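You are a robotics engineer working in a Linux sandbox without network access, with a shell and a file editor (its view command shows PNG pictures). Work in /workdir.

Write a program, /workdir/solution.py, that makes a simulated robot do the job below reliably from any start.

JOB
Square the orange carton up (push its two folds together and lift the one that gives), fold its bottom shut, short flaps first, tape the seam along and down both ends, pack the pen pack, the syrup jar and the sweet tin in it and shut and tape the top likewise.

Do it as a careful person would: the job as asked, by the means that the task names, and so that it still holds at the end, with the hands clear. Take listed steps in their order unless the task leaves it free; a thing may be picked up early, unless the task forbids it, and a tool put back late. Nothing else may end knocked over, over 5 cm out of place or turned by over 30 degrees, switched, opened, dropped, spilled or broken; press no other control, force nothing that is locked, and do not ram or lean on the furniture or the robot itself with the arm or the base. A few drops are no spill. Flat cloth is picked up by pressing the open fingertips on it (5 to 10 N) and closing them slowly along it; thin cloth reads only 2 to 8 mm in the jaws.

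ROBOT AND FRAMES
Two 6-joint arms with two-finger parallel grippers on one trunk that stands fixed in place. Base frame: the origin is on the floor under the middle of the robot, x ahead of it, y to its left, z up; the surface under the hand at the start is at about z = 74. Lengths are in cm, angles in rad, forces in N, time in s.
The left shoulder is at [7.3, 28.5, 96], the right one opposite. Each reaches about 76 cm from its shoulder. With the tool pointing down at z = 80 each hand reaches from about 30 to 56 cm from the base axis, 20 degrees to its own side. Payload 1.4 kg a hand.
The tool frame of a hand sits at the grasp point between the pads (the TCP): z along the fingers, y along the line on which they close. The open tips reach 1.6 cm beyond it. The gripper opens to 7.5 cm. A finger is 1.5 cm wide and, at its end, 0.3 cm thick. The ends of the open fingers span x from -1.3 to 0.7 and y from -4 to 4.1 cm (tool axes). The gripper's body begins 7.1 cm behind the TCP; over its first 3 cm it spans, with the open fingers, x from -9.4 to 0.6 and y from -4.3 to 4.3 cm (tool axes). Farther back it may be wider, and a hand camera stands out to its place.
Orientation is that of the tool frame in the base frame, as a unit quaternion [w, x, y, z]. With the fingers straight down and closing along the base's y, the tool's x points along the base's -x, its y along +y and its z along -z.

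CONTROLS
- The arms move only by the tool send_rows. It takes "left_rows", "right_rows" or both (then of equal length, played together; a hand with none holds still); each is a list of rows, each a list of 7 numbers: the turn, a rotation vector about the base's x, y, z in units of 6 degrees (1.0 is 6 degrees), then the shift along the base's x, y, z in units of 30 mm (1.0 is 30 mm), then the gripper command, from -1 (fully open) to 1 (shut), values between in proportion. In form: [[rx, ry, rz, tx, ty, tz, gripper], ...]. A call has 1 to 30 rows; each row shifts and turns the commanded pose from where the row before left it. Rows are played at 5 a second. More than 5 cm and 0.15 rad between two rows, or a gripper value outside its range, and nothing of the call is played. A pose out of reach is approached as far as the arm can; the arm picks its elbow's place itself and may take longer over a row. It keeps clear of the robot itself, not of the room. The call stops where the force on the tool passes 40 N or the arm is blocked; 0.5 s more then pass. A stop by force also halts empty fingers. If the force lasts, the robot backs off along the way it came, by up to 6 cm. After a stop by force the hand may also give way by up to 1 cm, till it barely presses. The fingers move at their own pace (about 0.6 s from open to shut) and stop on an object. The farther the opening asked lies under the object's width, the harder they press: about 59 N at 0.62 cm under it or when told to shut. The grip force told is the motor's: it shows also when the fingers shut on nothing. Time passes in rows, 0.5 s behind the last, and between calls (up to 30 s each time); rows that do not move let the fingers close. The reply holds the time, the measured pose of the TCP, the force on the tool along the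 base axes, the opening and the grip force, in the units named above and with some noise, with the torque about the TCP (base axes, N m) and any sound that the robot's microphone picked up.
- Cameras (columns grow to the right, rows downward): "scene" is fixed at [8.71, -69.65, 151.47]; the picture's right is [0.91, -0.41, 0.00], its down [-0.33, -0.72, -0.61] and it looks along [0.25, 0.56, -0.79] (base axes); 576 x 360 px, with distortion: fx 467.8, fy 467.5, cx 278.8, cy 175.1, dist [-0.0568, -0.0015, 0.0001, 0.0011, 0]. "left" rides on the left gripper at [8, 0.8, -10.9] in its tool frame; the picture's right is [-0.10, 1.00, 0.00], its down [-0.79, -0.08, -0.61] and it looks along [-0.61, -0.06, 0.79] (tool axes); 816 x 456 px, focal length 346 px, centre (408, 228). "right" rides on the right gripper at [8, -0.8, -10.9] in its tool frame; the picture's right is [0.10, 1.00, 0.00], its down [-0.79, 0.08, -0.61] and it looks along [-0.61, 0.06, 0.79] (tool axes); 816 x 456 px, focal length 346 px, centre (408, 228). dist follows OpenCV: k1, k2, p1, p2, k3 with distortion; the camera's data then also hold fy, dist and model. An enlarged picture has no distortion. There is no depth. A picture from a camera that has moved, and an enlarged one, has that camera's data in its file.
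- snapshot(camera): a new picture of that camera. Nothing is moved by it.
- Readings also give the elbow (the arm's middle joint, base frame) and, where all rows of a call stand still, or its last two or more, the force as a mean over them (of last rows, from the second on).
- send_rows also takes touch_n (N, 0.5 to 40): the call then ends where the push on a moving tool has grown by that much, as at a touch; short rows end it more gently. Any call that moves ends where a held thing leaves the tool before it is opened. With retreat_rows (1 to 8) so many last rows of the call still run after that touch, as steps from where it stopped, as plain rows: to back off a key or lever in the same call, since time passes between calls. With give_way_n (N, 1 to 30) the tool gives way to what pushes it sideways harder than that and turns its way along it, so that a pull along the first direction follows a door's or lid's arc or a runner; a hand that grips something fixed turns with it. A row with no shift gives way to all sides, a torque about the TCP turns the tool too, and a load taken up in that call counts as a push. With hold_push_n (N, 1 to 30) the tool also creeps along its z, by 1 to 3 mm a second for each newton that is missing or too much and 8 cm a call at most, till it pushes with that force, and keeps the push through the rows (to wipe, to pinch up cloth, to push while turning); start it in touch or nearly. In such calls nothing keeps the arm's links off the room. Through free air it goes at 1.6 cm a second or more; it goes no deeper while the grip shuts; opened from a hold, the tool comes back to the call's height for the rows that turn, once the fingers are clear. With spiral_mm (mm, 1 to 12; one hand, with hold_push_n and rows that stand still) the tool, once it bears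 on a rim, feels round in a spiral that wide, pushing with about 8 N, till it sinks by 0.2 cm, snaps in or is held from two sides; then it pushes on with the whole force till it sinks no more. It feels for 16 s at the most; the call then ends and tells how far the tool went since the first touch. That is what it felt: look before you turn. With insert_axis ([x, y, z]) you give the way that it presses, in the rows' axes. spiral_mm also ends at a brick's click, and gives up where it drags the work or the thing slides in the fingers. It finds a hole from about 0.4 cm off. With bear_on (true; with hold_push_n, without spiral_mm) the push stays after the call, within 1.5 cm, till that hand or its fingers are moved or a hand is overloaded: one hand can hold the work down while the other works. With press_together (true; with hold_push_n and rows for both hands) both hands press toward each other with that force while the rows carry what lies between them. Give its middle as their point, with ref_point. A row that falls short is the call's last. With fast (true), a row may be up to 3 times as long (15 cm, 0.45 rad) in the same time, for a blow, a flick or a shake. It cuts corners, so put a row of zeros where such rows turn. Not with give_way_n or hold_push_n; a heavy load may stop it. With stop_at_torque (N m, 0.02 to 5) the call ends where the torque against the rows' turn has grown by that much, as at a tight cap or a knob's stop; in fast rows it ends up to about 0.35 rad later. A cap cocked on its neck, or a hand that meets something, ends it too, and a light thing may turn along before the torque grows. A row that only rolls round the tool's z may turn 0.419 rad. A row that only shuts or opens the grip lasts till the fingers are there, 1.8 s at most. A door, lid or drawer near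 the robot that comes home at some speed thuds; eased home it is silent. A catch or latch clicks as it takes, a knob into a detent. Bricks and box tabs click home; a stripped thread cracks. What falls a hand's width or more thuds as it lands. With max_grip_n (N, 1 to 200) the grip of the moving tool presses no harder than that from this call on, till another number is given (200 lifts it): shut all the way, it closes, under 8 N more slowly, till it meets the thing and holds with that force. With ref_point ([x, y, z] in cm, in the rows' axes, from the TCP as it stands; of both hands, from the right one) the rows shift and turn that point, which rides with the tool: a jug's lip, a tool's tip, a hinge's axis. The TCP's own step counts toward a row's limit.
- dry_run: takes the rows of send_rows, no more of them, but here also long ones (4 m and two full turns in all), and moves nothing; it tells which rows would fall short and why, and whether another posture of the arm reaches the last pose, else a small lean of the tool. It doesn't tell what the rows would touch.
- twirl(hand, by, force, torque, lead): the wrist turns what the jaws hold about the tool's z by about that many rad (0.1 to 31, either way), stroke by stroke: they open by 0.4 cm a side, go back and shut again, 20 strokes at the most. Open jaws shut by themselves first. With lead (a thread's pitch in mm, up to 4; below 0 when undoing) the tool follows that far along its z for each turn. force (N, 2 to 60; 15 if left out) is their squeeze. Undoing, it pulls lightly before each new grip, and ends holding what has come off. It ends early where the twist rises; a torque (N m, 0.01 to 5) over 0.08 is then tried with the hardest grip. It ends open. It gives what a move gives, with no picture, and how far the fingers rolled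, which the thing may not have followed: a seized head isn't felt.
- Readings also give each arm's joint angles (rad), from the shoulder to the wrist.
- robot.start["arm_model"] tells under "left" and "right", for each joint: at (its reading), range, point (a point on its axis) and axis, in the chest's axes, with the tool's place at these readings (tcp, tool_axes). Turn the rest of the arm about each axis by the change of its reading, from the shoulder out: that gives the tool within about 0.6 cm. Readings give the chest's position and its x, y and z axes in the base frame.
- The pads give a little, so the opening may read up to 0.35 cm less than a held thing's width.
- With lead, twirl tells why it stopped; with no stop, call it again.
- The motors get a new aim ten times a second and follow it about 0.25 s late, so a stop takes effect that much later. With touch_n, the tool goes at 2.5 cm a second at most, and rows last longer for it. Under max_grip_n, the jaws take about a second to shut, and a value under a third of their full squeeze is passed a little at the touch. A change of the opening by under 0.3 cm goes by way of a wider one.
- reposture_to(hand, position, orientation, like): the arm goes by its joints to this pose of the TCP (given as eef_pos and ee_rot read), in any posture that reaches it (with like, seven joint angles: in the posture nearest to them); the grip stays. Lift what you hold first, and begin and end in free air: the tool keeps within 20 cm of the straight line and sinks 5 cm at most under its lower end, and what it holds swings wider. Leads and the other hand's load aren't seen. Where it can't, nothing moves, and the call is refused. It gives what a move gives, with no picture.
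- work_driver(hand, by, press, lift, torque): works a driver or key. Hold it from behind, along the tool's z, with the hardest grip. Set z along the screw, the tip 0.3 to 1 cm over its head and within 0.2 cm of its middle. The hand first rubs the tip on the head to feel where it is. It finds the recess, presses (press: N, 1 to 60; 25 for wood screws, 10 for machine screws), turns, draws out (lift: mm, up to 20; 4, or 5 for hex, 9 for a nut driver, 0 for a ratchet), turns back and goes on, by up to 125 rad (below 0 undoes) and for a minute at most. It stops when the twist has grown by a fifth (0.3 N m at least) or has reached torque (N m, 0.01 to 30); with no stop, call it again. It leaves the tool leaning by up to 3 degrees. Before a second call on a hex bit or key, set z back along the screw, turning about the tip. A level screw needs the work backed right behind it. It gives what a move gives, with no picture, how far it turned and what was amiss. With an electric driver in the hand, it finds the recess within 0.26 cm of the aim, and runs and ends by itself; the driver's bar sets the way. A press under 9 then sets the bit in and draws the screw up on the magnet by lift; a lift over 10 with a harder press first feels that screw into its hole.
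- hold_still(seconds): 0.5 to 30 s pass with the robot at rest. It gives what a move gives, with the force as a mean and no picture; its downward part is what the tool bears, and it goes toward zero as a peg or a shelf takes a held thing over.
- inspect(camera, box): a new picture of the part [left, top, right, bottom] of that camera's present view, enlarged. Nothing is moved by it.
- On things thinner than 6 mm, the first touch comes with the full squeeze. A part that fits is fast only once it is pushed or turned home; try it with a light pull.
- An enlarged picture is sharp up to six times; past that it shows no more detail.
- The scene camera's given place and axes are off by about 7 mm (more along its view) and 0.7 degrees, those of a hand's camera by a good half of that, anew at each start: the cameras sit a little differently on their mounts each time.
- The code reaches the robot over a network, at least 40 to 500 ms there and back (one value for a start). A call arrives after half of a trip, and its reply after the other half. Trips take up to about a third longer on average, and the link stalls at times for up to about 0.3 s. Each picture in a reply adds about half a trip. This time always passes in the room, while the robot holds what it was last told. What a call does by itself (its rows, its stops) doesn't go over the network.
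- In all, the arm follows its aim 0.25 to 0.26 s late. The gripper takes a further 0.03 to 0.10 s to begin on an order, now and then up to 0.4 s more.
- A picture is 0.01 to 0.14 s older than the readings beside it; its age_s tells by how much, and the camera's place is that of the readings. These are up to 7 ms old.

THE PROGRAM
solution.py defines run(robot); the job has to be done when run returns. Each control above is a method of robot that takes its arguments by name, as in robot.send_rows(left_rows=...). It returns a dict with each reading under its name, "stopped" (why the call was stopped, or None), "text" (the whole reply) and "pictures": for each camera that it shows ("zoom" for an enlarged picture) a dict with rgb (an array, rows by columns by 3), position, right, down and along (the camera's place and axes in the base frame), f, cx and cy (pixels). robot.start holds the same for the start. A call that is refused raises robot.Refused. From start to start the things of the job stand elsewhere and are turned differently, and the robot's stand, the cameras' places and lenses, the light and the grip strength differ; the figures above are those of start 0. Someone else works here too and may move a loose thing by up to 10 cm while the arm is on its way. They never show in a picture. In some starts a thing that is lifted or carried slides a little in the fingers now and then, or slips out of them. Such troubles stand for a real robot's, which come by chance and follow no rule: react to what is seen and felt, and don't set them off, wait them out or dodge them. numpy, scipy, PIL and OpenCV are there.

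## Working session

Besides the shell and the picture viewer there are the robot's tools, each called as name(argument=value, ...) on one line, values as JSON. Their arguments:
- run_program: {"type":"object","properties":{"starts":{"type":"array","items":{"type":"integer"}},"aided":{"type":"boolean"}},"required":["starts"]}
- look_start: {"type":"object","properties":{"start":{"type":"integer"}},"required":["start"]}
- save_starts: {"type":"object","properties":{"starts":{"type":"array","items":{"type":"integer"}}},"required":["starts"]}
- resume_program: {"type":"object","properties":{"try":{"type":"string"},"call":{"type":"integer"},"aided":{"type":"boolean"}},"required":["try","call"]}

Start 0 reads:
time_s: 0.0
left_eef_pos: [27.1, 1.78, 95.16]
left_ee_rot: [-0.003, 0.002, 1.0, 0.007]
left_ft_force: [0.2, 0.1, 0.2]
left_ft_torque: [0.03, 0.05, 0.0]
left_finger_gap: 7.49
left_gripper_force: 0.1
left_joint angles: [0.84, 0.436, 0.0, 1.405, 1.314, 1.576, 0.834]
left_elbow: [14.8, 20.21, 119.92]
right_eef_pos: [31.15, -24.17, 98.75]
right_ee_rot: [0.001, -0.001, 1.0, 0.003]
right_ft_force: [0.3, -0.7, 0.6]
right_ft_torque: [-0.04, 0.02, -0.01]
right_finger_gap: 7.49
right_gripper_force: 0.0
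right_joint angles: [0.192, 0.106, 0.0, 1.682, 1.349, 1.564, 0.19]
right_elbow: [10.7, -29.1, 122.29]
chest position: [-0.0, -0.0, 95.99]
chest axes: [[1.0, 0.0, 0.0], [0.0, 1.0, 0.0], [0.0, 0.0, 1.0]]
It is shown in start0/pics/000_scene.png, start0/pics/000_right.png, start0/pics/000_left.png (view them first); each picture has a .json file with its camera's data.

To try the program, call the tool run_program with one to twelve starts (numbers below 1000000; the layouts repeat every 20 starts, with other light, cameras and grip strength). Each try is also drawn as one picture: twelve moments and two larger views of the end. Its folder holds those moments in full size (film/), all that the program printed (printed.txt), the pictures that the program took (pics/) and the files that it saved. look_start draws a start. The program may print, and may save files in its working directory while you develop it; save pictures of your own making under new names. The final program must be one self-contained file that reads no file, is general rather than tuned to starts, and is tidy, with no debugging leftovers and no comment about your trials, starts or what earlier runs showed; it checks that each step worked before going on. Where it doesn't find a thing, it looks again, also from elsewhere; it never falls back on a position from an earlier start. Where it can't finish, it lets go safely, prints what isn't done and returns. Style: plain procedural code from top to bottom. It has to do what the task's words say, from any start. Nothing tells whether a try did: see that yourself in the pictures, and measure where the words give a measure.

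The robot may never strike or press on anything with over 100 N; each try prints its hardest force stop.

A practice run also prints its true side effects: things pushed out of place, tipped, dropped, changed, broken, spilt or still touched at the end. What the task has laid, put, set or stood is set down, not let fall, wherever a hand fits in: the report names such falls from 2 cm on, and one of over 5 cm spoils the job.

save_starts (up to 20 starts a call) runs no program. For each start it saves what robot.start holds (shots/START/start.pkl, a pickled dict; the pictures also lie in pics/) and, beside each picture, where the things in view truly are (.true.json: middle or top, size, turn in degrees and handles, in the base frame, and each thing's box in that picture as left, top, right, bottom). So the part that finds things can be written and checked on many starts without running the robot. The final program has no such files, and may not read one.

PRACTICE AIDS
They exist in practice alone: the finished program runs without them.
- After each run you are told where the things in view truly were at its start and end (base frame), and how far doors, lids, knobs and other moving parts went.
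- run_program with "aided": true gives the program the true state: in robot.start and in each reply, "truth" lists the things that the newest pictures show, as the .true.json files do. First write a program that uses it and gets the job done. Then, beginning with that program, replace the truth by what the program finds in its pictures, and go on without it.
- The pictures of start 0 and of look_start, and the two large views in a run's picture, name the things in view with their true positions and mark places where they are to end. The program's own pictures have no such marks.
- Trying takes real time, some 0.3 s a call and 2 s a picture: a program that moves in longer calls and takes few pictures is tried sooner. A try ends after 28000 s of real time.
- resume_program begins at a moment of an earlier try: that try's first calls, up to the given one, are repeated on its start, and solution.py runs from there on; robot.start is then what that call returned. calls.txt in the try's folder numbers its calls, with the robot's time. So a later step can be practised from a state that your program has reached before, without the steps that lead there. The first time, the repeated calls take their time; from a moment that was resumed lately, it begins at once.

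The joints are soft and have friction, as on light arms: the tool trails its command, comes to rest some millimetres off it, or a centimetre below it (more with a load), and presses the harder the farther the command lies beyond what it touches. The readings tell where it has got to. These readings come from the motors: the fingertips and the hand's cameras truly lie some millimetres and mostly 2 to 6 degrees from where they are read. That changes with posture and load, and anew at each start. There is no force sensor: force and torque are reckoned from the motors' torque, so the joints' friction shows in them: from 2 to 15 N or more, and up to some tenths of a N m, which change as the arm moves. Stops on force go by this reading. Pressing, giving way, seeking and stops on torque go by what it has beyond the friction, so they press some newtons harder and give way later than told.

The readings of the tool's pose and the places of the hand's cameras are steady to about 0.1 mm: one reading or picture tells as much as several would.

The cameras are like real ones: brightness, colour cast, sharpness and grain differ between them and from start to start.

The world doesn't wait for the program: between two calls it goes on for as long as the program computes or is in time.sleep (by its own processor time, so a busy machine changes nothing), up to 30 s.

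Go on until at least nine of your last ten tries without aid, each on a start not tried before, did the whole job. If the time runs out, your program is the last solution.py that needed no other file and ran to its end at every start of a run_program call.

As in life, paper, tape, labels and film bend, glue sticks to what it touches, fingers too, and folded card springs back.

```bash
cd /workdir; ls -laR . | head -50; cat start0/pics/*.json; nproc; free -g; python3 -V; pip list 2>/dev/null
```

```text
.:
total 16
drwxr-xr-x  4 agent agent 4096 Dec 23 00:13 .
drwxr-xr-x 22 root  root  4096 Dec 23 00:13 ..
drwxr-xr-x  2 agent agent 4096 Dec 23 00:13 pics
drwxr-xr-x  3 agent agent 4096 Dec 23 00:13 start0

./pics:
total 8
drwxr-xr-x 2 agent agent 4096 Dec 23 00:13 .
drwxr-xr-x 4 agent agent 4096 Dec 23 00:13 ..

./start0:
total 12
drwxr-xr-x 3 agent agent 4096 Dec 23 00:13 .
drwxr-xr-x 4 agent agent 4096 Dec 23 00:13 ..
drwxr-xr-x 2 agent agent 4096 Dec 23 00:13 pics

./start0/pics:
total 1292
drwxr-xr-x 2 agent agent   4096 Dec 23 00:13 .
drwxr-xr-x 3 agent agent   4096 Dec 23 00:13 ..
-rw-r--r-- 1 agent agent    195 Jan  1  1970 000_left.json
-rw-r--r-- 1 agent agent 512726 Jan  1  1970 000_left.png
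-rw-r--r-- 1 agent agent    197 Jan  1  1970 000_right.json
-rw-r--r-- 1 agent agent 479029 Jan  1  1970 000_right.png
-rw-r--r-- 1 agent agent    273 Jan  1  1970 000_scene.json
-rw-r--r-- 1 agent agent 306488 Jan  1  1970 000_scene.png
{"position": [19.17, 2.41, 106.19], "right": [0.1022, 0.9947, 0.0137], "down": [0.7904, -0.0897, 0.6059], "along": [0.6039, -0.0511, -0.7954], "f": 346.4, "cx": 408.0, "cy": 228.0, "age_s": 0.11}{"position": [23.16, -25.05, 109.59], "right": [-0.0978, 0.9952, 0.0073], "down": [0.7859, 0.0726, 0.6141], "along": [0.6107, 0.0657, -0.7892], "f": 346.4, "cx": 408.0, "cy": 228.0, "age_s": 0.089}{"position": [8.71, -69.65, 151.47], "right": [0.9103, -0.414, 0.0], "down": [-0.3265, -0.718, -0.6148], "along": [0.2545, 0.5596, -0.7887], "f": 467.8, "cx": 278.8, "cy": 175.1, "fy": 467.5, "dist": [-0.0568, -0.0015, 0.0001, 0.0011, 0], "model": "radial", "age_s": 0.107}2
               total        used        free      shared  buff/cache   available
Mem:               3           0           3           0           0           3
Swap:              0           0           0
Python 3.13.15
```

View /workdir/start0/pics/000_scene.png

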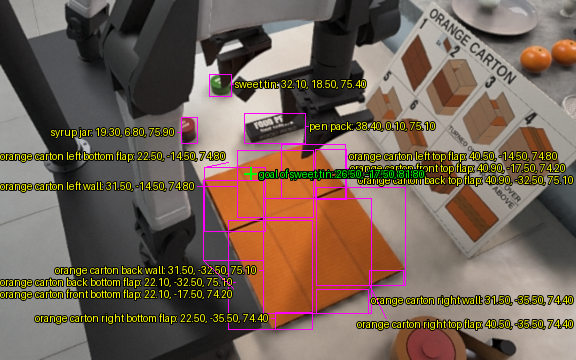

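View /workdir/start0/pics/000_right.png

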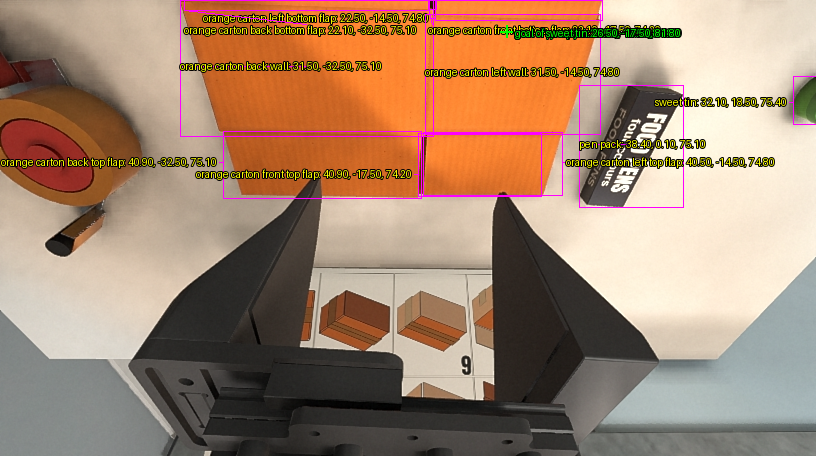

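View /workdir/start0/pics/000_left.png

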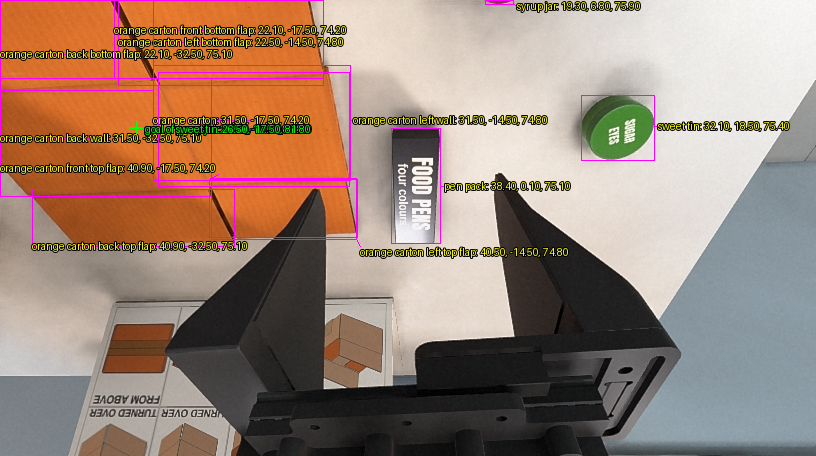

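save_starts(starts=[0,1,2,3,4,5,6,7,8,9,10,11,12,13,14,15,16,17,18,19])

```text
shots/0: start.pkl, pics/000_scene.true.json, pics/000_right.true.json, pics/000_left.true.json
shots/1: start.pkl, pics/000_scene.true.json, pics/000_right.true.json, pics/000_left.true.json
shots/2: start.pkl, pics/000_scene.true.json, pics/000_right.true.json, pics/000_left.true.json
shots/3: start.pkl, pics/000_scene.true.json, pics/000_right.true.json, pics/000_left.true.json
shots/4: start.pkl, pics/000_scene.true.json, pics/000_right.true.json, pics/000_left.true.json
shots/5: start.pkl, pics/000_scene.true.json, pics/000_right.true.json, pics/000_left.true.json
shots/6: start.pkl, pics/000_scene.true.json, pics/000_right.true.json, pics/000_left.true.json
shots/7: start.pkl, pics/000_scene.true.json, pics/000_right.true.json, pics/000_left.true.json
shots/8: start.pkl, pics/000_scene.true.json, pics/000_right.true.json, pics/000_left.true.json
shots/9: start.pkl, pics/000_scene.true.json, pics/000_right.true.json, pics/000_left.true.json
shots/10: start.pkl, pics/000_scene.true.json, pics/000_right.true.json, pics/000_left.true.json
shots/11: start.pkl, pics/000_scene.true.json, pics/000_right.true.json, pics/000_left.true.json
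shots/12: start.pkl, pics/000_scene.true.json, pics/000_right.true.json, pics/000_left.true.json
shots/13: start.pkl, pics/000_scene.true.json, pics/000_right.true.json, pics/000_left.true.json
shots/14: start.pkl, pics/000_scene.true.json, pics/000_right.true.json, pics/000_left.true.json
shots/15: start.pkl, pics/000_scene.true.json, pics/000_right.true.json, pics/000_left.true.json
shots/16: start.pkl, pics/000_scene.true.json, pics/000_right.true.json, pics/000_left.true.json
shots/17: start.pkl, pics/000_scene.true.json, pics/000_right.true.json, pics/000_left.true.json
shots/18: start.pkl, pics/000_scene.true.json, pics/000_right.true.json, pics/000_left.true.json
shots/19: start.pkl, pics/000_scene.true.json, pics/000_right.true.json, pics/000_left.true.json
```

look_start(start=1)

```text
time_s: 0.0
left_eef_pos: [34.76, 49.84, 95.14]
left_ee_rot: [0.001, -0.002, 1.0, 0.006]
left_ft_force: [-0.3, 0.1, -0.9]
left_ft_torque: [-0.01, -0.02, -0.01]
left_finger_gap: 7.49
left_gripper_force: 0.1
left_joint angles: [-0.536, 0.44, 0.0, 1.398, 1.295, 1.581, -0.532]
left_elbow: [17.41, 36.8, 119.9]
right_eef_pos: [33.68, -20.13, 95.14]
right_ee_rot: [-0.008, -0.001, 1.0, -0.001]
right_ft_force: [-0.5, -0.8, 0.4]
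right_ft_torque: [-0.03, 0.01, 0.03]
right_finger_gap: 7.49
right_gripper_force: 0.2
right_joint angles: [0.298, 0.262, 0.0, 1.646, 1.251, 1.569, 0.297]
right_elbow: [14.41, -27.41, 121.49]
chest position: [0.02, 0.01, 96.02]
chest axes: [[1.0, 0.0, 0.0], [0.0, 1.0, 0.0], [0.0, 0.0, 1.0]]
pictures: runs/002_start1/pics/000_scene.png, runs/002_start1/pics/000_right.png, runs/002_start1/pics/000_left.png
```

```bash
cd /workdir; ls shots/0/pics; cat shots/0/pics/000_scene.true.json; echo; cat shots/0/pics/000_right.true.json; python3 -c "
import pickle
d=pickle.load(open('shots/0/start.pkl','rb'))
for k,v in d.items():
    if k=='pictures':
        for c in v: print(c,{a:(b if a!='rgb' else b.shape) for a,b in v[c].items()})
    else: print(k,v)
"; python3 -c "
import pkgutil
print([m.name for m in pkgutil.iter_modules() if 'site-packages' in str(m.module_finder)])"; which gcc g++ cc clang
```

```text
000_left.json
000_left.png
000_left.true.json
000_right.json
000_right.png
000_right.true.json
000_scene.json
000_scene.png
000_scene.true.json
{"time_s": 0.0, "things": [{"name": "orange carton", "centre": [31.5, -17.5, 74.2], "size": [21.0, 11.1, 0.4], "yaw": -90.0, "tilt": 0, "foot_top_z": [74.0, 74.3]}, {"name": "pen pack", "centre": [38.4, 0.1, 75.1], "size": [13.0, 4.5, 2.2], "yaw": -3.0, "tilt": 0, "foot_top_z": [74.0, 76.2], "box": [244, 113, 305, 143]}, {"name": "orange carton inside", "top": [26.5, -17.5, 81.8], "size": [19.8, 13.8], "yaw": -90.0}, {"name": "syrup jar", "centre": [19.3, 6.8, 75.9], "size": [4.8, 4.8, 3.8], "yaw": 12.0, "tilt": 0, "foot_top_z": [74.0, 77.8], "box": [181, 117, 197, 143]}, {"name": "sweet tin", "centre": [32.1, 18.5, 75.4], "size": [5.2, 5.2, 2.8], "yaw": 17.0, "tilt": 0, "foot_top_z": [74.0, 76.8], "box": [209, 74, 231, 96]}, {"name":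 "orange carton back wall", "centre": [31.5, -32.5, 75.1], "moves": "turns", "axis": [-1.0, 0.0, 0.0], "pivot": [31.5, -43.0, 74.9], "now": 178.0, "shut_open": [90.0, 0.0], "box": [263, 198, 371, 313]}, {"name": "orange carton left bottom flap", "centre": [22.5, -14.5, 74.8], "handles": [[19.5, -16.9, 74.9]], "moves": "turns", "axis": [0.0, -1.0, 0.03], "pivot": [26.3, -14.5, 74.8], "now": 0.0, "shut_open": [90.0, 0.0], "box": [204, 167, 265, 231]}, {"name": "orange carton left wall", "centre": [31.5, -14.5, 74.8], "moves": "turns", "axis": [-1.0, 0.0, 0.0], "pivot": [31.5, -22.0, 74.9], "now": 2.0, "shut_open": [90.0, 0.0], "box": [237, 150, 313, 217]}, {"name": "orange carton back bottom flap", "centre": [22.1, -32.5, 75.1], "handles": [[19.1, -35.9, 75.1]], "moves": "turns", "axis": [0.0, -1.0, 0.0], "pivot": [25.9, -32.5, 75.1], "now": 0.0, "shut_open": [90.0, 0.0], "box": [228, 220, 312, 329]}, {"name": "orange carton right wall", "centre": [31.5, -35.5, 74.4], "moves": "turns", "axis": [-1.0, 0.0, 0.0], "pivot": [31.5, -28.0, 74.3], "now": 2.0, "shut_open": [90.0, 0.0], "box": [316, 289, 368, 313]}, {"name": "orange carton back top flap", "centre": [40.9, -32.5, 75.1], "handles": [[43.9, -32.5, 75.1]], "moves": "turns", "axis": [0.0, 1.0, 0.0], "pivot": [37.1, -32.5, 75.1], "now": 0.0, "shut_open": [90.0, 0.0], "box": [316, 187, 405, 285]}, {"name": "orange carton front bottom flap", "centre": [22.1, -17.5, 74.2], "handles": [[19.1, -14.1, 74.2]], "moves": "turns", "axis": [0.0, 1.0, 0.0], "pivot": [25.9, -17.5, 74.2], "now": 0.0, "shut_open": [90.0, 0.0], "box": [203, 180, 263, 260]}, {"name": "orange carton front top flap", "centre": [40.9, -17.5, 74.2], "handles": [[43.9, -17.5, 74.2]], "moves": "turns", "axis": [0.0, -1.0, 0.0], "pivot": [37.1, -17.5, 74.2], "now":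 0.0, "shut_open": [90.0, 0.0], "box": [315, 149, 346, 199]}, {"name": "orange carton left top flap", "centre": [40.5, -14.5, 74.8], "handles": [[43.5, -14.5, 74.8]], "moves": "turns", "axis": [0.0, 1.0, -0.03], "pivot": [36.7, -14.5, 74.8], "now": 0.0, "shut_open": [90.0, 0.0], "box": [281, 144, 345, 198]}, {"name": "orange carton right bottom flap", "centre": [22.5, -35.5, 74.4], "handles": [[19.5, -33.1, 74.4]], "moves": "turns", "axis": [0.0, 1.0, -0.03], "pivot": [26.3, -35.5, 74.4], "now": -0.0, "shut_open": [90.0, 0.0], "box": [275, 312, 312, 329]}, {"name": "orange carton right top flap", "centre": [40.5, -35.5, 74.4], "handles": [[43.5, -35.5, 74.4]], "moves": "turns", "axis": [0.0, -1.0, 0.03], "pivot": [36.7, -35.5, 74.4], "now": -0.0, "shut_open": [90.0, 0.0], "box": [369, 270, 403, 285]}]}
{"time_s": 0.0, "things": [{"name": "orange carton", "centre": [31.5, -17.5, 74.2], "size": [21.0, 11.1, 0.4], "yaw": -90.0, "tilt": 0, "foot_top_z": [74.0, 74.3]}, {"name": "pen pack", "centre": [38.4, 0.1, 75.1], "size": [13.0, 4.5, 2.2], "yaw": -3.0, "tilt": 0, "foot_top_z": [74.0, 76.2], "box": [579, 85, 683, 207]}, {"name": "orange carton inside", "top": [26.5, -17.5, 81.8], "size": [19.8, 13.8], "yaw": -90.0}, {"name": "syrup jar", "centre": [19.3, 6.8, 75.9], "size": [4.8, 4.8, 3.8], "yaw": 12.0, "tilt": 0, "foot_top_z": [74.0, 77.8]}, {"name": "sweet tin", "centre": [32.1, 18.5, 75.4], "size": [5.2, 5.2, 2.8], "yaw": 17.0, "tilt": 0, "foot_top_z": [74.0, 76.8], "box": [793, 76, 816, 124]}, {"name": "orange carton back wall", "centre": [31.5, -32.5, 75.1], "moves": "turns", "axis": [-1.0, 0.0, 0.0], "pivot": [31.5, -43.0, 74.9], "now": 178.0, "shut_open": [90.0, 0.0], "box": [180, 0, 433, 136]}, {"name": "orange carton left bottom flap", "centre": [22.5, -14.5, 74.8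], "handles": [[19.5, -16.9, 74.9]], "moves": "turns", "axis": [0.0, -1.0, 0.03], "pivot": [26.3, -14.5, 74.8], "now": 0.0, "shut_open": [90.0, 0.0], "box": [435, 0, 602, 20]}, {"name": "orange carton left wall", "centre": [31.5, -14.5, 74.8], "moves": "turns", "axis": [-1.0, 0.0, 0.0], "pivot": [31.5, -22.0, 74.9], "now": 2.0, "shut_open": [90.0, 0.0], "box": [425, 14, 600, 134]}, {"name": "orange carton back bottom flap", "centre": [22.1, -32.5, 75.1], "handles": [[19.1, -35.9, 75.1]], "moves": "turns", "axis": [0.0, -1.0, 0.0], "pivot": [25.9, -32.5, 75.1], "now": 0.0, "shut_open": [90.0, 0.0], "box": [184, 0, 429, 10]}, {"name": "orange carton right wall", "centre": [31.5, -35.5, 74.4], "moves": "turns", "axis": [-1.0, 0.0, 0.0], "pivot": [31.5, -28.0, 74.3], "now": 2.0, "shut_open": [90.0, 0.0]}, {"name": "orange carton back top flap", "centre": [40.9, -32.5, 75.1], "handles": [[43.9, -32.5, 75.1]], "moves": "turns", "axis": [0.0, 1.0, 0.0], "pivot": [37.1, -32.5, 75.1], "now": 0.0, "shut_open": [90.0, 0.0], "box": [223, 131, 421, 198]}, {"name": "orange carton front bottom flap", "centre": [22.1, -17.5, 74.2], "handles": [[19.1, -14.1, 74.2]], "moves": "turns", "axis": [0.0, 1.0, 0.0], "pivot": [25.9, -17.5, 74.2], "now": 0.0, "shut_open": [90.0, 0.0], "box": [428, 0, 436, 9]}, {"name": "orange carton front top flap", "centre": [40.9, -17.5, 74.2], "handles": [[43.9, -17.5, 74.2]], "moves": "turns", "axis": [0.0, -1.0, 0.0], "pivot": [37.1, -17.5, 74.2], "now": 0.0, "shut_open": [90.0, 0.0], "box": [418, 133, 541, 196]}, {"name": "orange carton left top flap", "centre": [40.5, -14.5, 74.8], "handles": [[43.5, -14.5, 74.8]], "moves": "turns", "axis": [0.0, 1.0, -0.03], "pivot": [36.7, -14.5, 74.8], "now": 0.0, "shut_open": [90.0, 0.0], "box": [423, 132, 562, 195]},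 {"name": "orange carton right bottom flap", "centre": [22.5, -35.5, 74.4], "handles": [[19.5, -33.1, 74.4]], "moves": "turns", "axis": [0.0, 1.0, -0.03], "pivot": [26.3, -35.5, 74.4], "now": -0.0, "shut_open": [90.0, 0.0]}, {"name": "orange carton right top flap", "centre": [40.5, -35.5, 74.4], "handles": [[43.5, -35.5, 74.4]], "moves": "turns", "axis": [0.0, -1.0, 0.03], "pivot": [36.7, -35.5, 74.4], "now": -0.0, "shut_open": [90.0, 0.0]}]}stopped None
text time_s: 0.0
left_eef_pos: [27.1, 1.78, 95.16]
left_ee_rot: [-0.003, 0.002, 1.0, 0.007]
left_ft_force: [0.2, 0.1, 0.2]
left_ft_torque: [0.03, 0.05, 0.0]
left_finger_gap: 7.49
left_gripper_force: 0.1
left_joint angles: [0.84, 0.436, 0.0, 1.405, 1.314, 1.576, 0.834]
left_elbow: [14.8, 20.21, 119.92]
right_eef_pos: [31.15, -24.17, 98.75]
right_ee_rot: [0.001, -0.001, 1.0, 0.003]
right_ft_force: [0.3, -0.7, 0.6]
right_ft_torque: [-0.04, 0.02, -0.01]
right_finger_gap: 7.49
right_gripper_force: 0.0
right_joint angles: [0.192, 0.106, 0.0, 1.682, 1.349, 1.564, 0.19]
right_elbow: [10.7, -29.1, 122.29]
chest position: [-0.0, -0.0, 95.99]
chest axes: [[1.0, 0.0, 0.0], [0.0, 1.0, 0.0], [0.0, 0.0, 1.0]]
time_s 0.0
left_eef_pos [27.1, 1.78, 95.16]
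left_ee_rot [-0.003, 0.002, 1.0, 0.007]
left_ft_force [0.2, 0.1, 0.2]
left_ft_torque [0.03, 0.05, 0.0]
left_finger_gap 7.49
left_gripper_force 0.1
left_joint angles [0.84, 0.436, 0.0, 1.405, 1.314, 1.576, 0.834]
left_elbow [14.8, 20.21, 119.92]
right_eef_pos [31.15, -24.17, 98.75]
right_ee_rot [0.001, -0.001, 1.0, 0.003]
right_ft_force [0.3, -0.7, 0.6]
right_ft_torque [-0.04, 0.02, -0.01]
right_finger_gap 7.49
right_gripper_force 0.0
right_joint angles [0.192, 0.106, 0.0, 1.682, 1.349, 1.564, 0.19]
right_elbow [10.7, -29.1, 122.29]
chest position [-0.0, -0.0, 95.99]
chest axes [[1.0, 0.0, 0.0], [0.0, 1.0, 0.0], [0.0, 0.0, 1.0]]
scene {'position': array([  8.71, -69.65, 151.47]), 'right': array([ 0.9103, -0.414 ,  0.    ]), 'down': array([-0.3265, -0.718 , -0.6148]), 'along': array([ 0.2545,  0.5596, -0.7887]), 'f': 467.8, 'cx': 278.8, 'cy': 175.1, 'fy': 467.5, 'dist': array([-0.0568, -0.0015,  0.0001,  0.0011,  0.    ]), 'model': 'radial', 'age_s': 0.107, 'rgb': (360, 576, 3)}
right {'position': array([ 23.16, -25.05, 109.59]), 'right': array([-0.0978,  0.9952,  0.0073]), 'down': array([0.7859, 0.0726, 0.6141]), 'along': array([ 0.6107,  0.0657, -0.7892]), 'f': 346.4, 'cx': 408.0, 'cy': 228.0, 'age_s': 0.089, 'rgb': (456, 816, 3)}
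left {'position': array([ 19.17,   2.41, 106.19]), 'right': array([0.1022, 0.9947, 0.0137]), 'down': array([ 0.7904, -0.0897,  0.6059]), 'along': array([ 0.6039, -0.0511, -0.7954]), 'f': 346.4, 'cx': 408.0, 'cy': 228.0, 'age_s': 0.11, 'rgb': (456, 816, 3)}
arm_model {'left': {'at': [0.83863, 0.43703, 0.0, 1.40447, 1.31423, 1.57568, 0.83514], 'range': [[-2.58309, 3.01942], [-1.53589, 2.05949], [0.0, 0.0], [0.03491, 3.05433], [-1.53589, 1.53589], [0.03491, 3.10669], [-2.05949, 2.05949]], 'point': [[6.0, 30.0, -4.09], [7.34, 28.51, 0.0], [7.34, 28.51, 0.0], [14.8, 20.2, 23.92], [31.66, 1.45, 23.15], [34.23, -1.41, 15.69], [31.57, 1.58, 12.22]], 'axis': [[0.0, 0.0, -1.0], [0.7438, 0.6684, 0.0], [0.0, 0.0, 0.0], [0.7438, 0.6684, 0.0], [0.7438, 0.6684, 0.0], [0.6684, -0.7437, -0.0142], [0.0059, -0.0139, 0.9999]], 'slides': [False, False, False, False, False, False, False], 'tcp': [27.09, 1.77, -0.85], 'tool_axes': [[-1.0, 0.0036, 0.006], [0.0037, 0.9999, 0.0138], [-0.0059, 0.0139, -0.9999]]}, 'right': {'at': [0.19129, 0.10647, 0.0, 1.68285, 1.34862, 1.56451, 0.19007], 'range': [[-2.58309, 3.01942], [-1.53589, 2.05949], [0.0, 0.0], [0.03491, 3.05433], [-1.53589, 1.53589], [0.03491, 3.10669], [-2.05949, 2.05949]], 'point': [[6.0, -30.0, -4.09], [7.96, -29.62, 0.0], [7.96, -29.62, 0.0], [10.72, -29.08, 26.25], [35.47, -24.29, 26.8], [39.38, -23.53, 19.41], [35.51, -24.26, 15.87]], 'axis': [[0.0, 0.0, 1.0], [-0.1902, 0.9817, 0.0], [0.0, 0.0, 0.0], [-0.1902, 0.9817, 0.0], [-0.1902, 0.9817, 0.0], [-0.9817, -0.1902, -0.0036], [0.0023, 0.0069, -1.0]], 'slides': [False, False, False, False, False, False, False], 'tcp': [31.14, -24.17, 2.76], 'tool_axes': [[-1.0, -0.0013, -0.0024], [-0.0013, 1.0, 0.0069], [0.0023, 0.0069, -1.0]]}}
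['OpenGL', 'PIL', 'absl', 'etils', 'fsspec', 'glfw', 'importlib_resources', 'mujoco', 'numpy', 'scipy', 'typing_extensions', 'zipp']which: no gcc in (/usr/local/sbin:/usr/local/bin:/usr/sbin:/usr/bin:/sbin:/bin)
which: no g++ in (/usr/local/sbin:/usr/local/bin:/usr/sbin:/usr/bin:/sbin:/bin)
which: no cc in (/usr/local/sbin:/usr/local/bin:/usr/sbin:/usr/bin:/sbin:/bin)
which: no clang in (/usr/local/sbin:/usr/local/bin:/usr/sbin:/usr/bin:/sbin:/bin)
```

View /workdir/runs/002_start1/pics/000_scene.png

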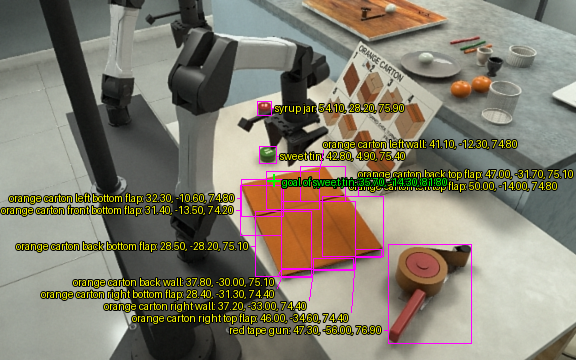

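View /workdir/v/all0.png

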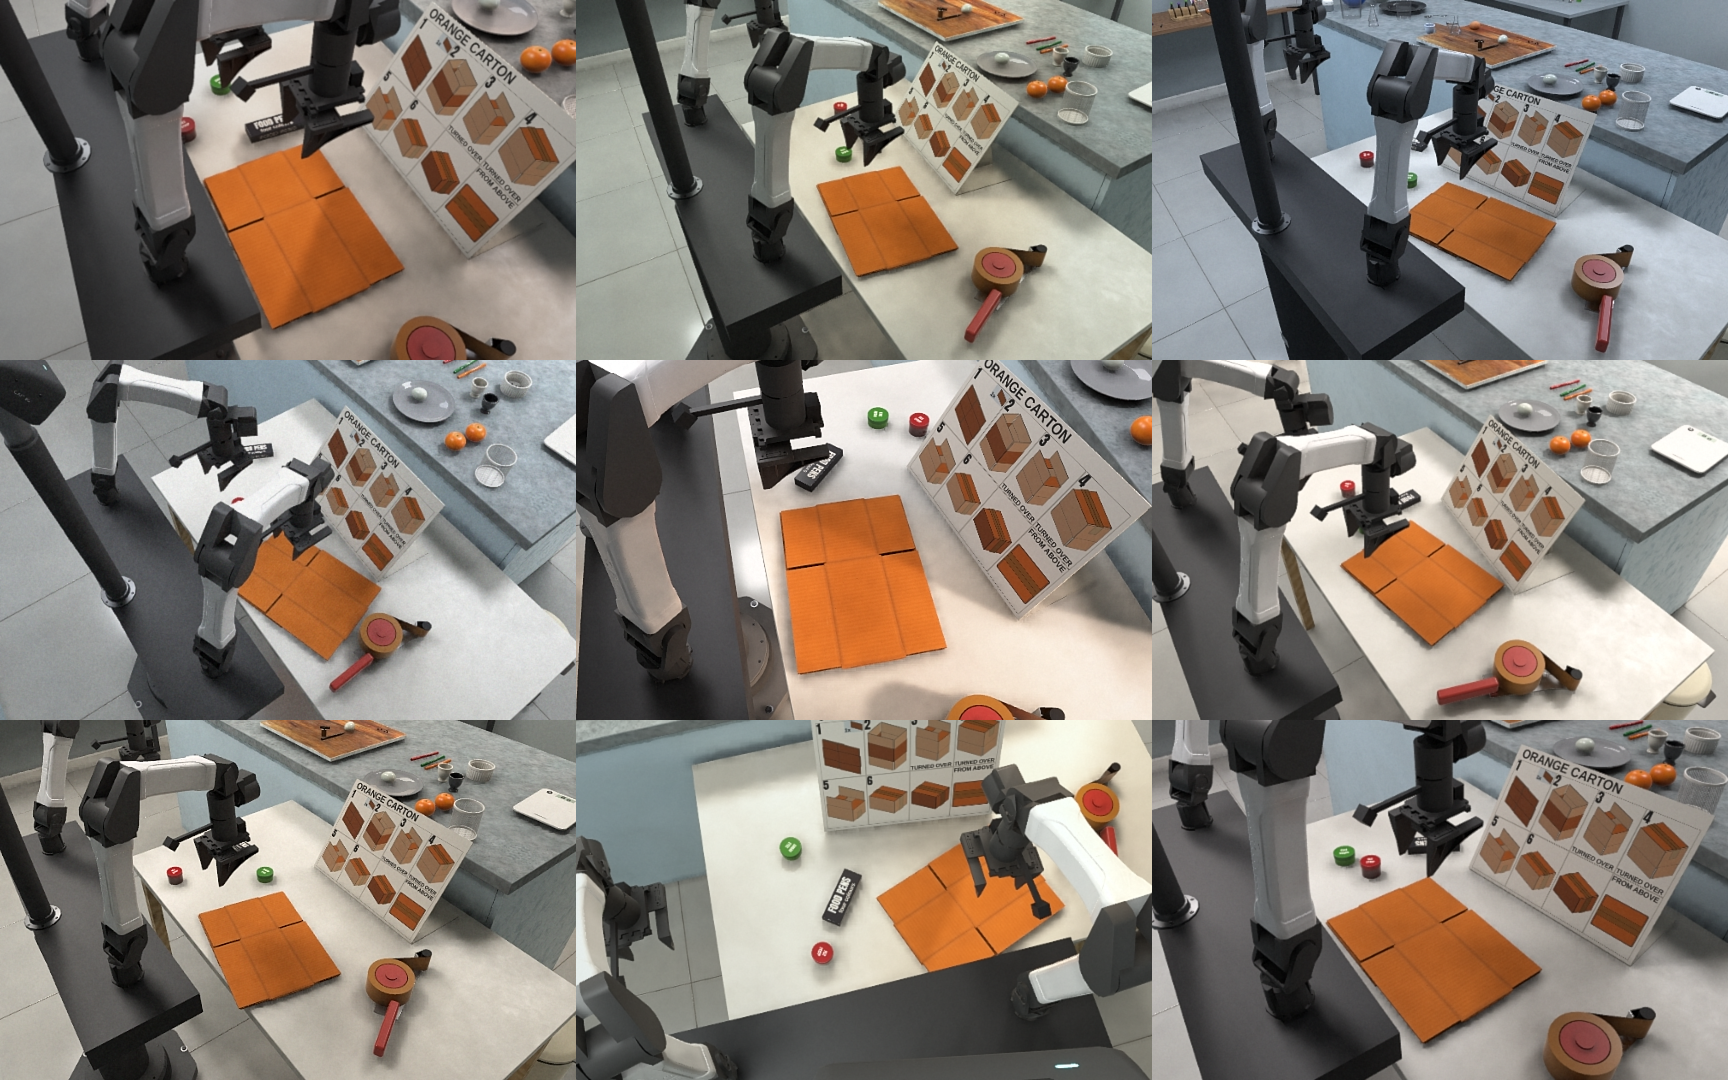

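```bash
cd /workdir; cat > solution.py <<'E'
def run(robot):
    for t in robot.start.get('truth',[]): print(t)
    print([a for a in dir(robot) if not a.startswith('_')])
    for box in ([260,50,420,235],[280,260,440,350],[150,80,260,200],[185,155,355,290]):
        r=robot.inspect(camera='scene',box=box)
        print(r['text'], r.keys())
E
```

```text
(no output)
```

run_program(starts=[5], aided=true)

```text
start 5: the program ran to its end; ended at 2 s after 4 calls; force stops 0; side effects: none; picture: runs/003_start5/film.png
truly, at the start (base frame, cm): orange carton middle [48.9, -13.7, 74.2], turned -81.0 degrees; pen pack middle [61.1, 6.4, 75.1], turned -178.0 degrees; orange carton inside top [44.0, -14.5, 81.8], turned -81.0 degrees; syrup jar middle [50.7, 20.3, 75.9], turned 130.0 degrees; sweet tin middle [47.5, 2.7, 75.4], turned -25.0 degrees; orange carton front bottom flap middle [39.7, -15.2, 74.2], turned to 0.0 degrees (shut 90.0, open 0.0); orange carton left bottom flap middle [39.6, -12.2, 74.8], turned to 0.0 degrees (shut 90.0, open 0.0); orange carton back bottom flap middle [42.1, -30.0, 75.1], turned to 0.0 degrees (shut 90.0, open 0.0); orange carton left wall middle [48.5, -10.7, 74.8], turned to 2.0 degrees (shut 90.0, open 0.0); orange carton back wall middle [51.3, -28.5, 75.1], turned to 178.0 degrees (shut 90.0, open 0.0); orange carton right wall middle [51.8, -31.5, 74.4], turned to 2.0 degrees (shut 90.0, open 0.0); orange carton left top flap middle [57.3, -9.3, 74.8], turned to 0.0 degrees (shut 90.0, open 0.0); orange carton front top flap middle [58.2, -12.2, 74.2], turned to 0.0 degrees (shut 90.0, open 0.0); orange carton back top flap middle [60.6, -27.0, 75.1], turned to 0.0 degrees (shut 90.0, open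 0.0); red tape gun middle [47.9, -56.4, 76.9], turned -21.0 degrees
truly, at the end (base frame, cm): orange carton middle [48.9, -13.7, 74.2], turned -81.0 degrees; pen pack middle [61.1, 6.4, 75.1], turned -178.0 degrees; orange carton inside top [44.0, -14.5, 81.8], turned -81.0 degrees; syrup jar middle [50.7, 20.3, 75.9], turned 130.0 degrees; sweet tin middle [47.5, 2.7, 75.4], turned -25.0 degrees; orange carton front bottom flap middle [39.7, -15.2, 74.2], turned to 0.0 degrees (shut 90.0, open 0.0); orange carton left bottom flap middle [39.6, -12.2, 74.8], turned to 0.0 degrees (shut 90.0, open 0.0); orange carton back bottom flap middle [42.1, -30.0, 75.1], turned to 0.0 degrees (shut 90.0, open 0.0); orange carton right bottom flap middle [42.9, -32.9, 74.4], turned to -0.0 degrees (shut 90.0, open 0.0); orange carton left wall middle [48.5, -10.7, 74.8], turned to 2.0 degrees (shut 90.0, open 0.0); orange carton back wall middle [51.3, -28.5, 75.1], turned to 178.0 degrees (shut 90.0, open 0.0); orange carton right wall middle [51.8, -31.5, 74.4], turned to 2.0 degrees (shut 90.0, open 0.0); orange carton left top flap middle [57.3, -9.3, 74.8], turned to 0.0 degrees (shut 90.0, open 0.0); orange carton front top flap middle [58.2, -12.2, 74.2], turned to 0.0 degrees (shut 90.0, open 0.0); orange carton back top flap middle [60.6, -27.0, 75.1], turned to 0.0 degrees (shut 90.0, open 0.0); orange carton right top flap middle [60.7, -30.0, 74.4], turned to -0.0 degrees (shut 90.0, open 0.0)
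truly, parts that move: orange carton front bottom flap turns from 90 (shut) to 0 (open) degrees: 0 at the start, 0 to 0 on the way, 0 at the end; orange carton left bottom flap turns from 90 (shut) to 0 (open) degrees: 0 at the start, 0 to 0 on the way, 0 at the end; orange carton back bottom flap turns from 90 (shut) to 0 (open) degrees: 0 at the start, 0 to 0 on the way, 0 at the end; orange carton left wall turns from 90 (shut) to 0 (open) degrees: 2 at the start, 2 to 2 on the way, 2 at the end; orange carton back wall turns from 90 (shut) to 0 (open) degrees: 178 at the start, 178 to 178 on the way, 178 at the end; orange carton right wall turns from 90 (shut) to 0 (open) degrees: 2 at the start, 2 to 2 on the way, 2 at the end; orange carton left top flap turns from 90 (shut) to 0 (open) degrees: 0 at the start, 0 to 0 on the way, 0 at the end; orange carton front top flap turns from 90 (shut) to 0 (open) degrees: 0 at the start, 0 to 0 on the way, 0 at the end
, 'pivot': [43.4, -14.6, 74.2], 'now': 0.0, 'shut_open': [90.0, 0.0]}
{'name': 'orange carton left bottom flap', 'centre': [39.6, -12.2, 74.8], 'handles': [[37.0, -15.0, 74.9]], 'moves': 'turns', 'axis': [0.16, -0.99, 0.03], 'pivot': [43.3, -11.6, 74.8], 'now': 0.0, 'shut_open': [90.0, 0.0]}
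{'name': 'orange carton back bottom flap', 'centre': [42.1, -30.0, 75.1], 'handles': [[39.7, -33.8, 75.1]], 'moves': 'turns', 'axis': [0.16, -0.99, 0.0], 'pivot': [45.8, -29.4, 75.1], 'now': 0.0, 'shut_open': [90.0, 0.0]}
{'name': 'orange carton left wall', 'centre': [48.5, -10.7, 74.8], 'moves': 'turns', 'axis': [-0.99, -0.16, 0.0], 'pivot': [49.7, -18.1, 74.9], 'now': 2.0, 'shut_open': [90.0, 0.0]}
{'name': 'orange carton back wall', 'centre': [51.3, -28.5, 75.1], 'moves': 'turns', 'axis': [-0.99, -0.16, 0.0], 'pivot': [53.0, -38.9, 74.9], 'now': 178.0, 'shut_open': [90.0, 0.0]}
{'name': 'orange carton right wall', 'centre': [51.8, -31.5, 74.4], 'moves': 'turns', 'axis': [-0.99, -0.16, 0.0], 'pivot': [50.6, -24.1, 74.3], 'now': 2.0, 'shut_open': [90.0, 0.0]}
{'name': 'orange carton left top flap', 'centre': [57.3, -9.3, 74.8], 'handles': [[60.3, -8.8, 74.8]], 'moves': 'turns', 'axis': [-0.16, 0.99, -0.03], 'pivot': [53.6, -9.9, 74.8], 'now': 0.0, 'shut_open': [90.0, 0.0]}
{'name': 'orange carton front top flap', 'centre': [58.2, -12.2, 74.2], 'handles': [[61.1, -11.7, 74.2]], 'moves': 'turns', 'axis': [0.16, -0.99, 0.0], 'pivot': [54.4, -12.8, 74.2], 'now': 0.0, 'shut_open': [90.0, 0.0]}
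{'name': 'orange carton back top flap', 'centre': [60.6, -27.0, 75.1], 'handles': [[63.5, -26.5, 75.1]], 'moves': 'turns', 'axis': [-0.16, 0.99, 0.0], 'pivot': [56.8, -27.6, 75.1], 'now': 0.0, 'shut_open': [90.0, 0.0]}
{'name': 'red tape gun', 'centre': [47.9, -56.4, 76.9], 'size': [30.7, 12.5, 5.8], 'yaw': -21.0, 'tilt': 0, 'foot_top_z': [74.0, 79.8], 'handles': [[38.5, -54.7, 76.9]]}
['Refused', 'start']
1.92 times; it has an f, cx and cy of its own dict_keys(['stopped', 'text', '1.92 times; it has an f, cx and cy of its own', 'truth', 'pictures'])
3.55 times; it has an f, cx and cy of its own dict_keys(['stopped', 'text', '3.55 times; it has an f, cx and cy of its own', 'truth', 'pictures'])
2.96 times; it has an f, cx and cy of its own dict_keys(['stopped', 'text', '2.96 times; it has an f, cx and cy of its own', 'truth', 'pictures'])
2.64 times; it has an f, cx and cy of its own dict_keys(['stopped', 'text', '2.64 times; it has an f, cx and cy of its own', 'truth', 'pictures'])
```

```bash
cd /workdir; ls -R runs/003_start5; cat runs/003_start5/calls.txt; python3 -c "
from PIL import Image
import glob
fs=sorted(glob.glob('runs/003_start5/pics/*zoom*.png'))
ims=[Image.open(f) for f in fs]
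print([i.size for i in ims])
W=Image.new('RGB',(1728,1080))
for k,i in enumerate(ims): W.paste(i.resize((int(i.width*1.5),int(i.height*1.5)),Image.LANCZOS),((k%2)*864,(k//2)*540))
W.save('v/a.png')"
```

```text
runs/003_start5:
calls.txt
film
film.png
pics
printed.txt
solution.py

runs/003_start5/film:
00_0s.png
01_0s.png
02_0s.png
03_0s.png
04_0s.png
05_0s.png
06_2s.png
07_2s.png
08_2s.png
09_2s.png
10_2s.png
11_2s.png

runs/003_start5/pics:
000_left.json
000_left.png
000_right.json
000_right.png
000_scene.json
000_scene.png
001_zoom.json
001_zoom.png
002_zoom.json
002_zoom.png
003_zoom.json
003_zoom.png
004_zoom.json
004_zoom.png
1 0.2 s inspect
2 0.8 s inspect
3 1.4 s inspect
4 2.0 s inspect
[(576, 358), (576, 358), (576, 358), (576, 358)]
```

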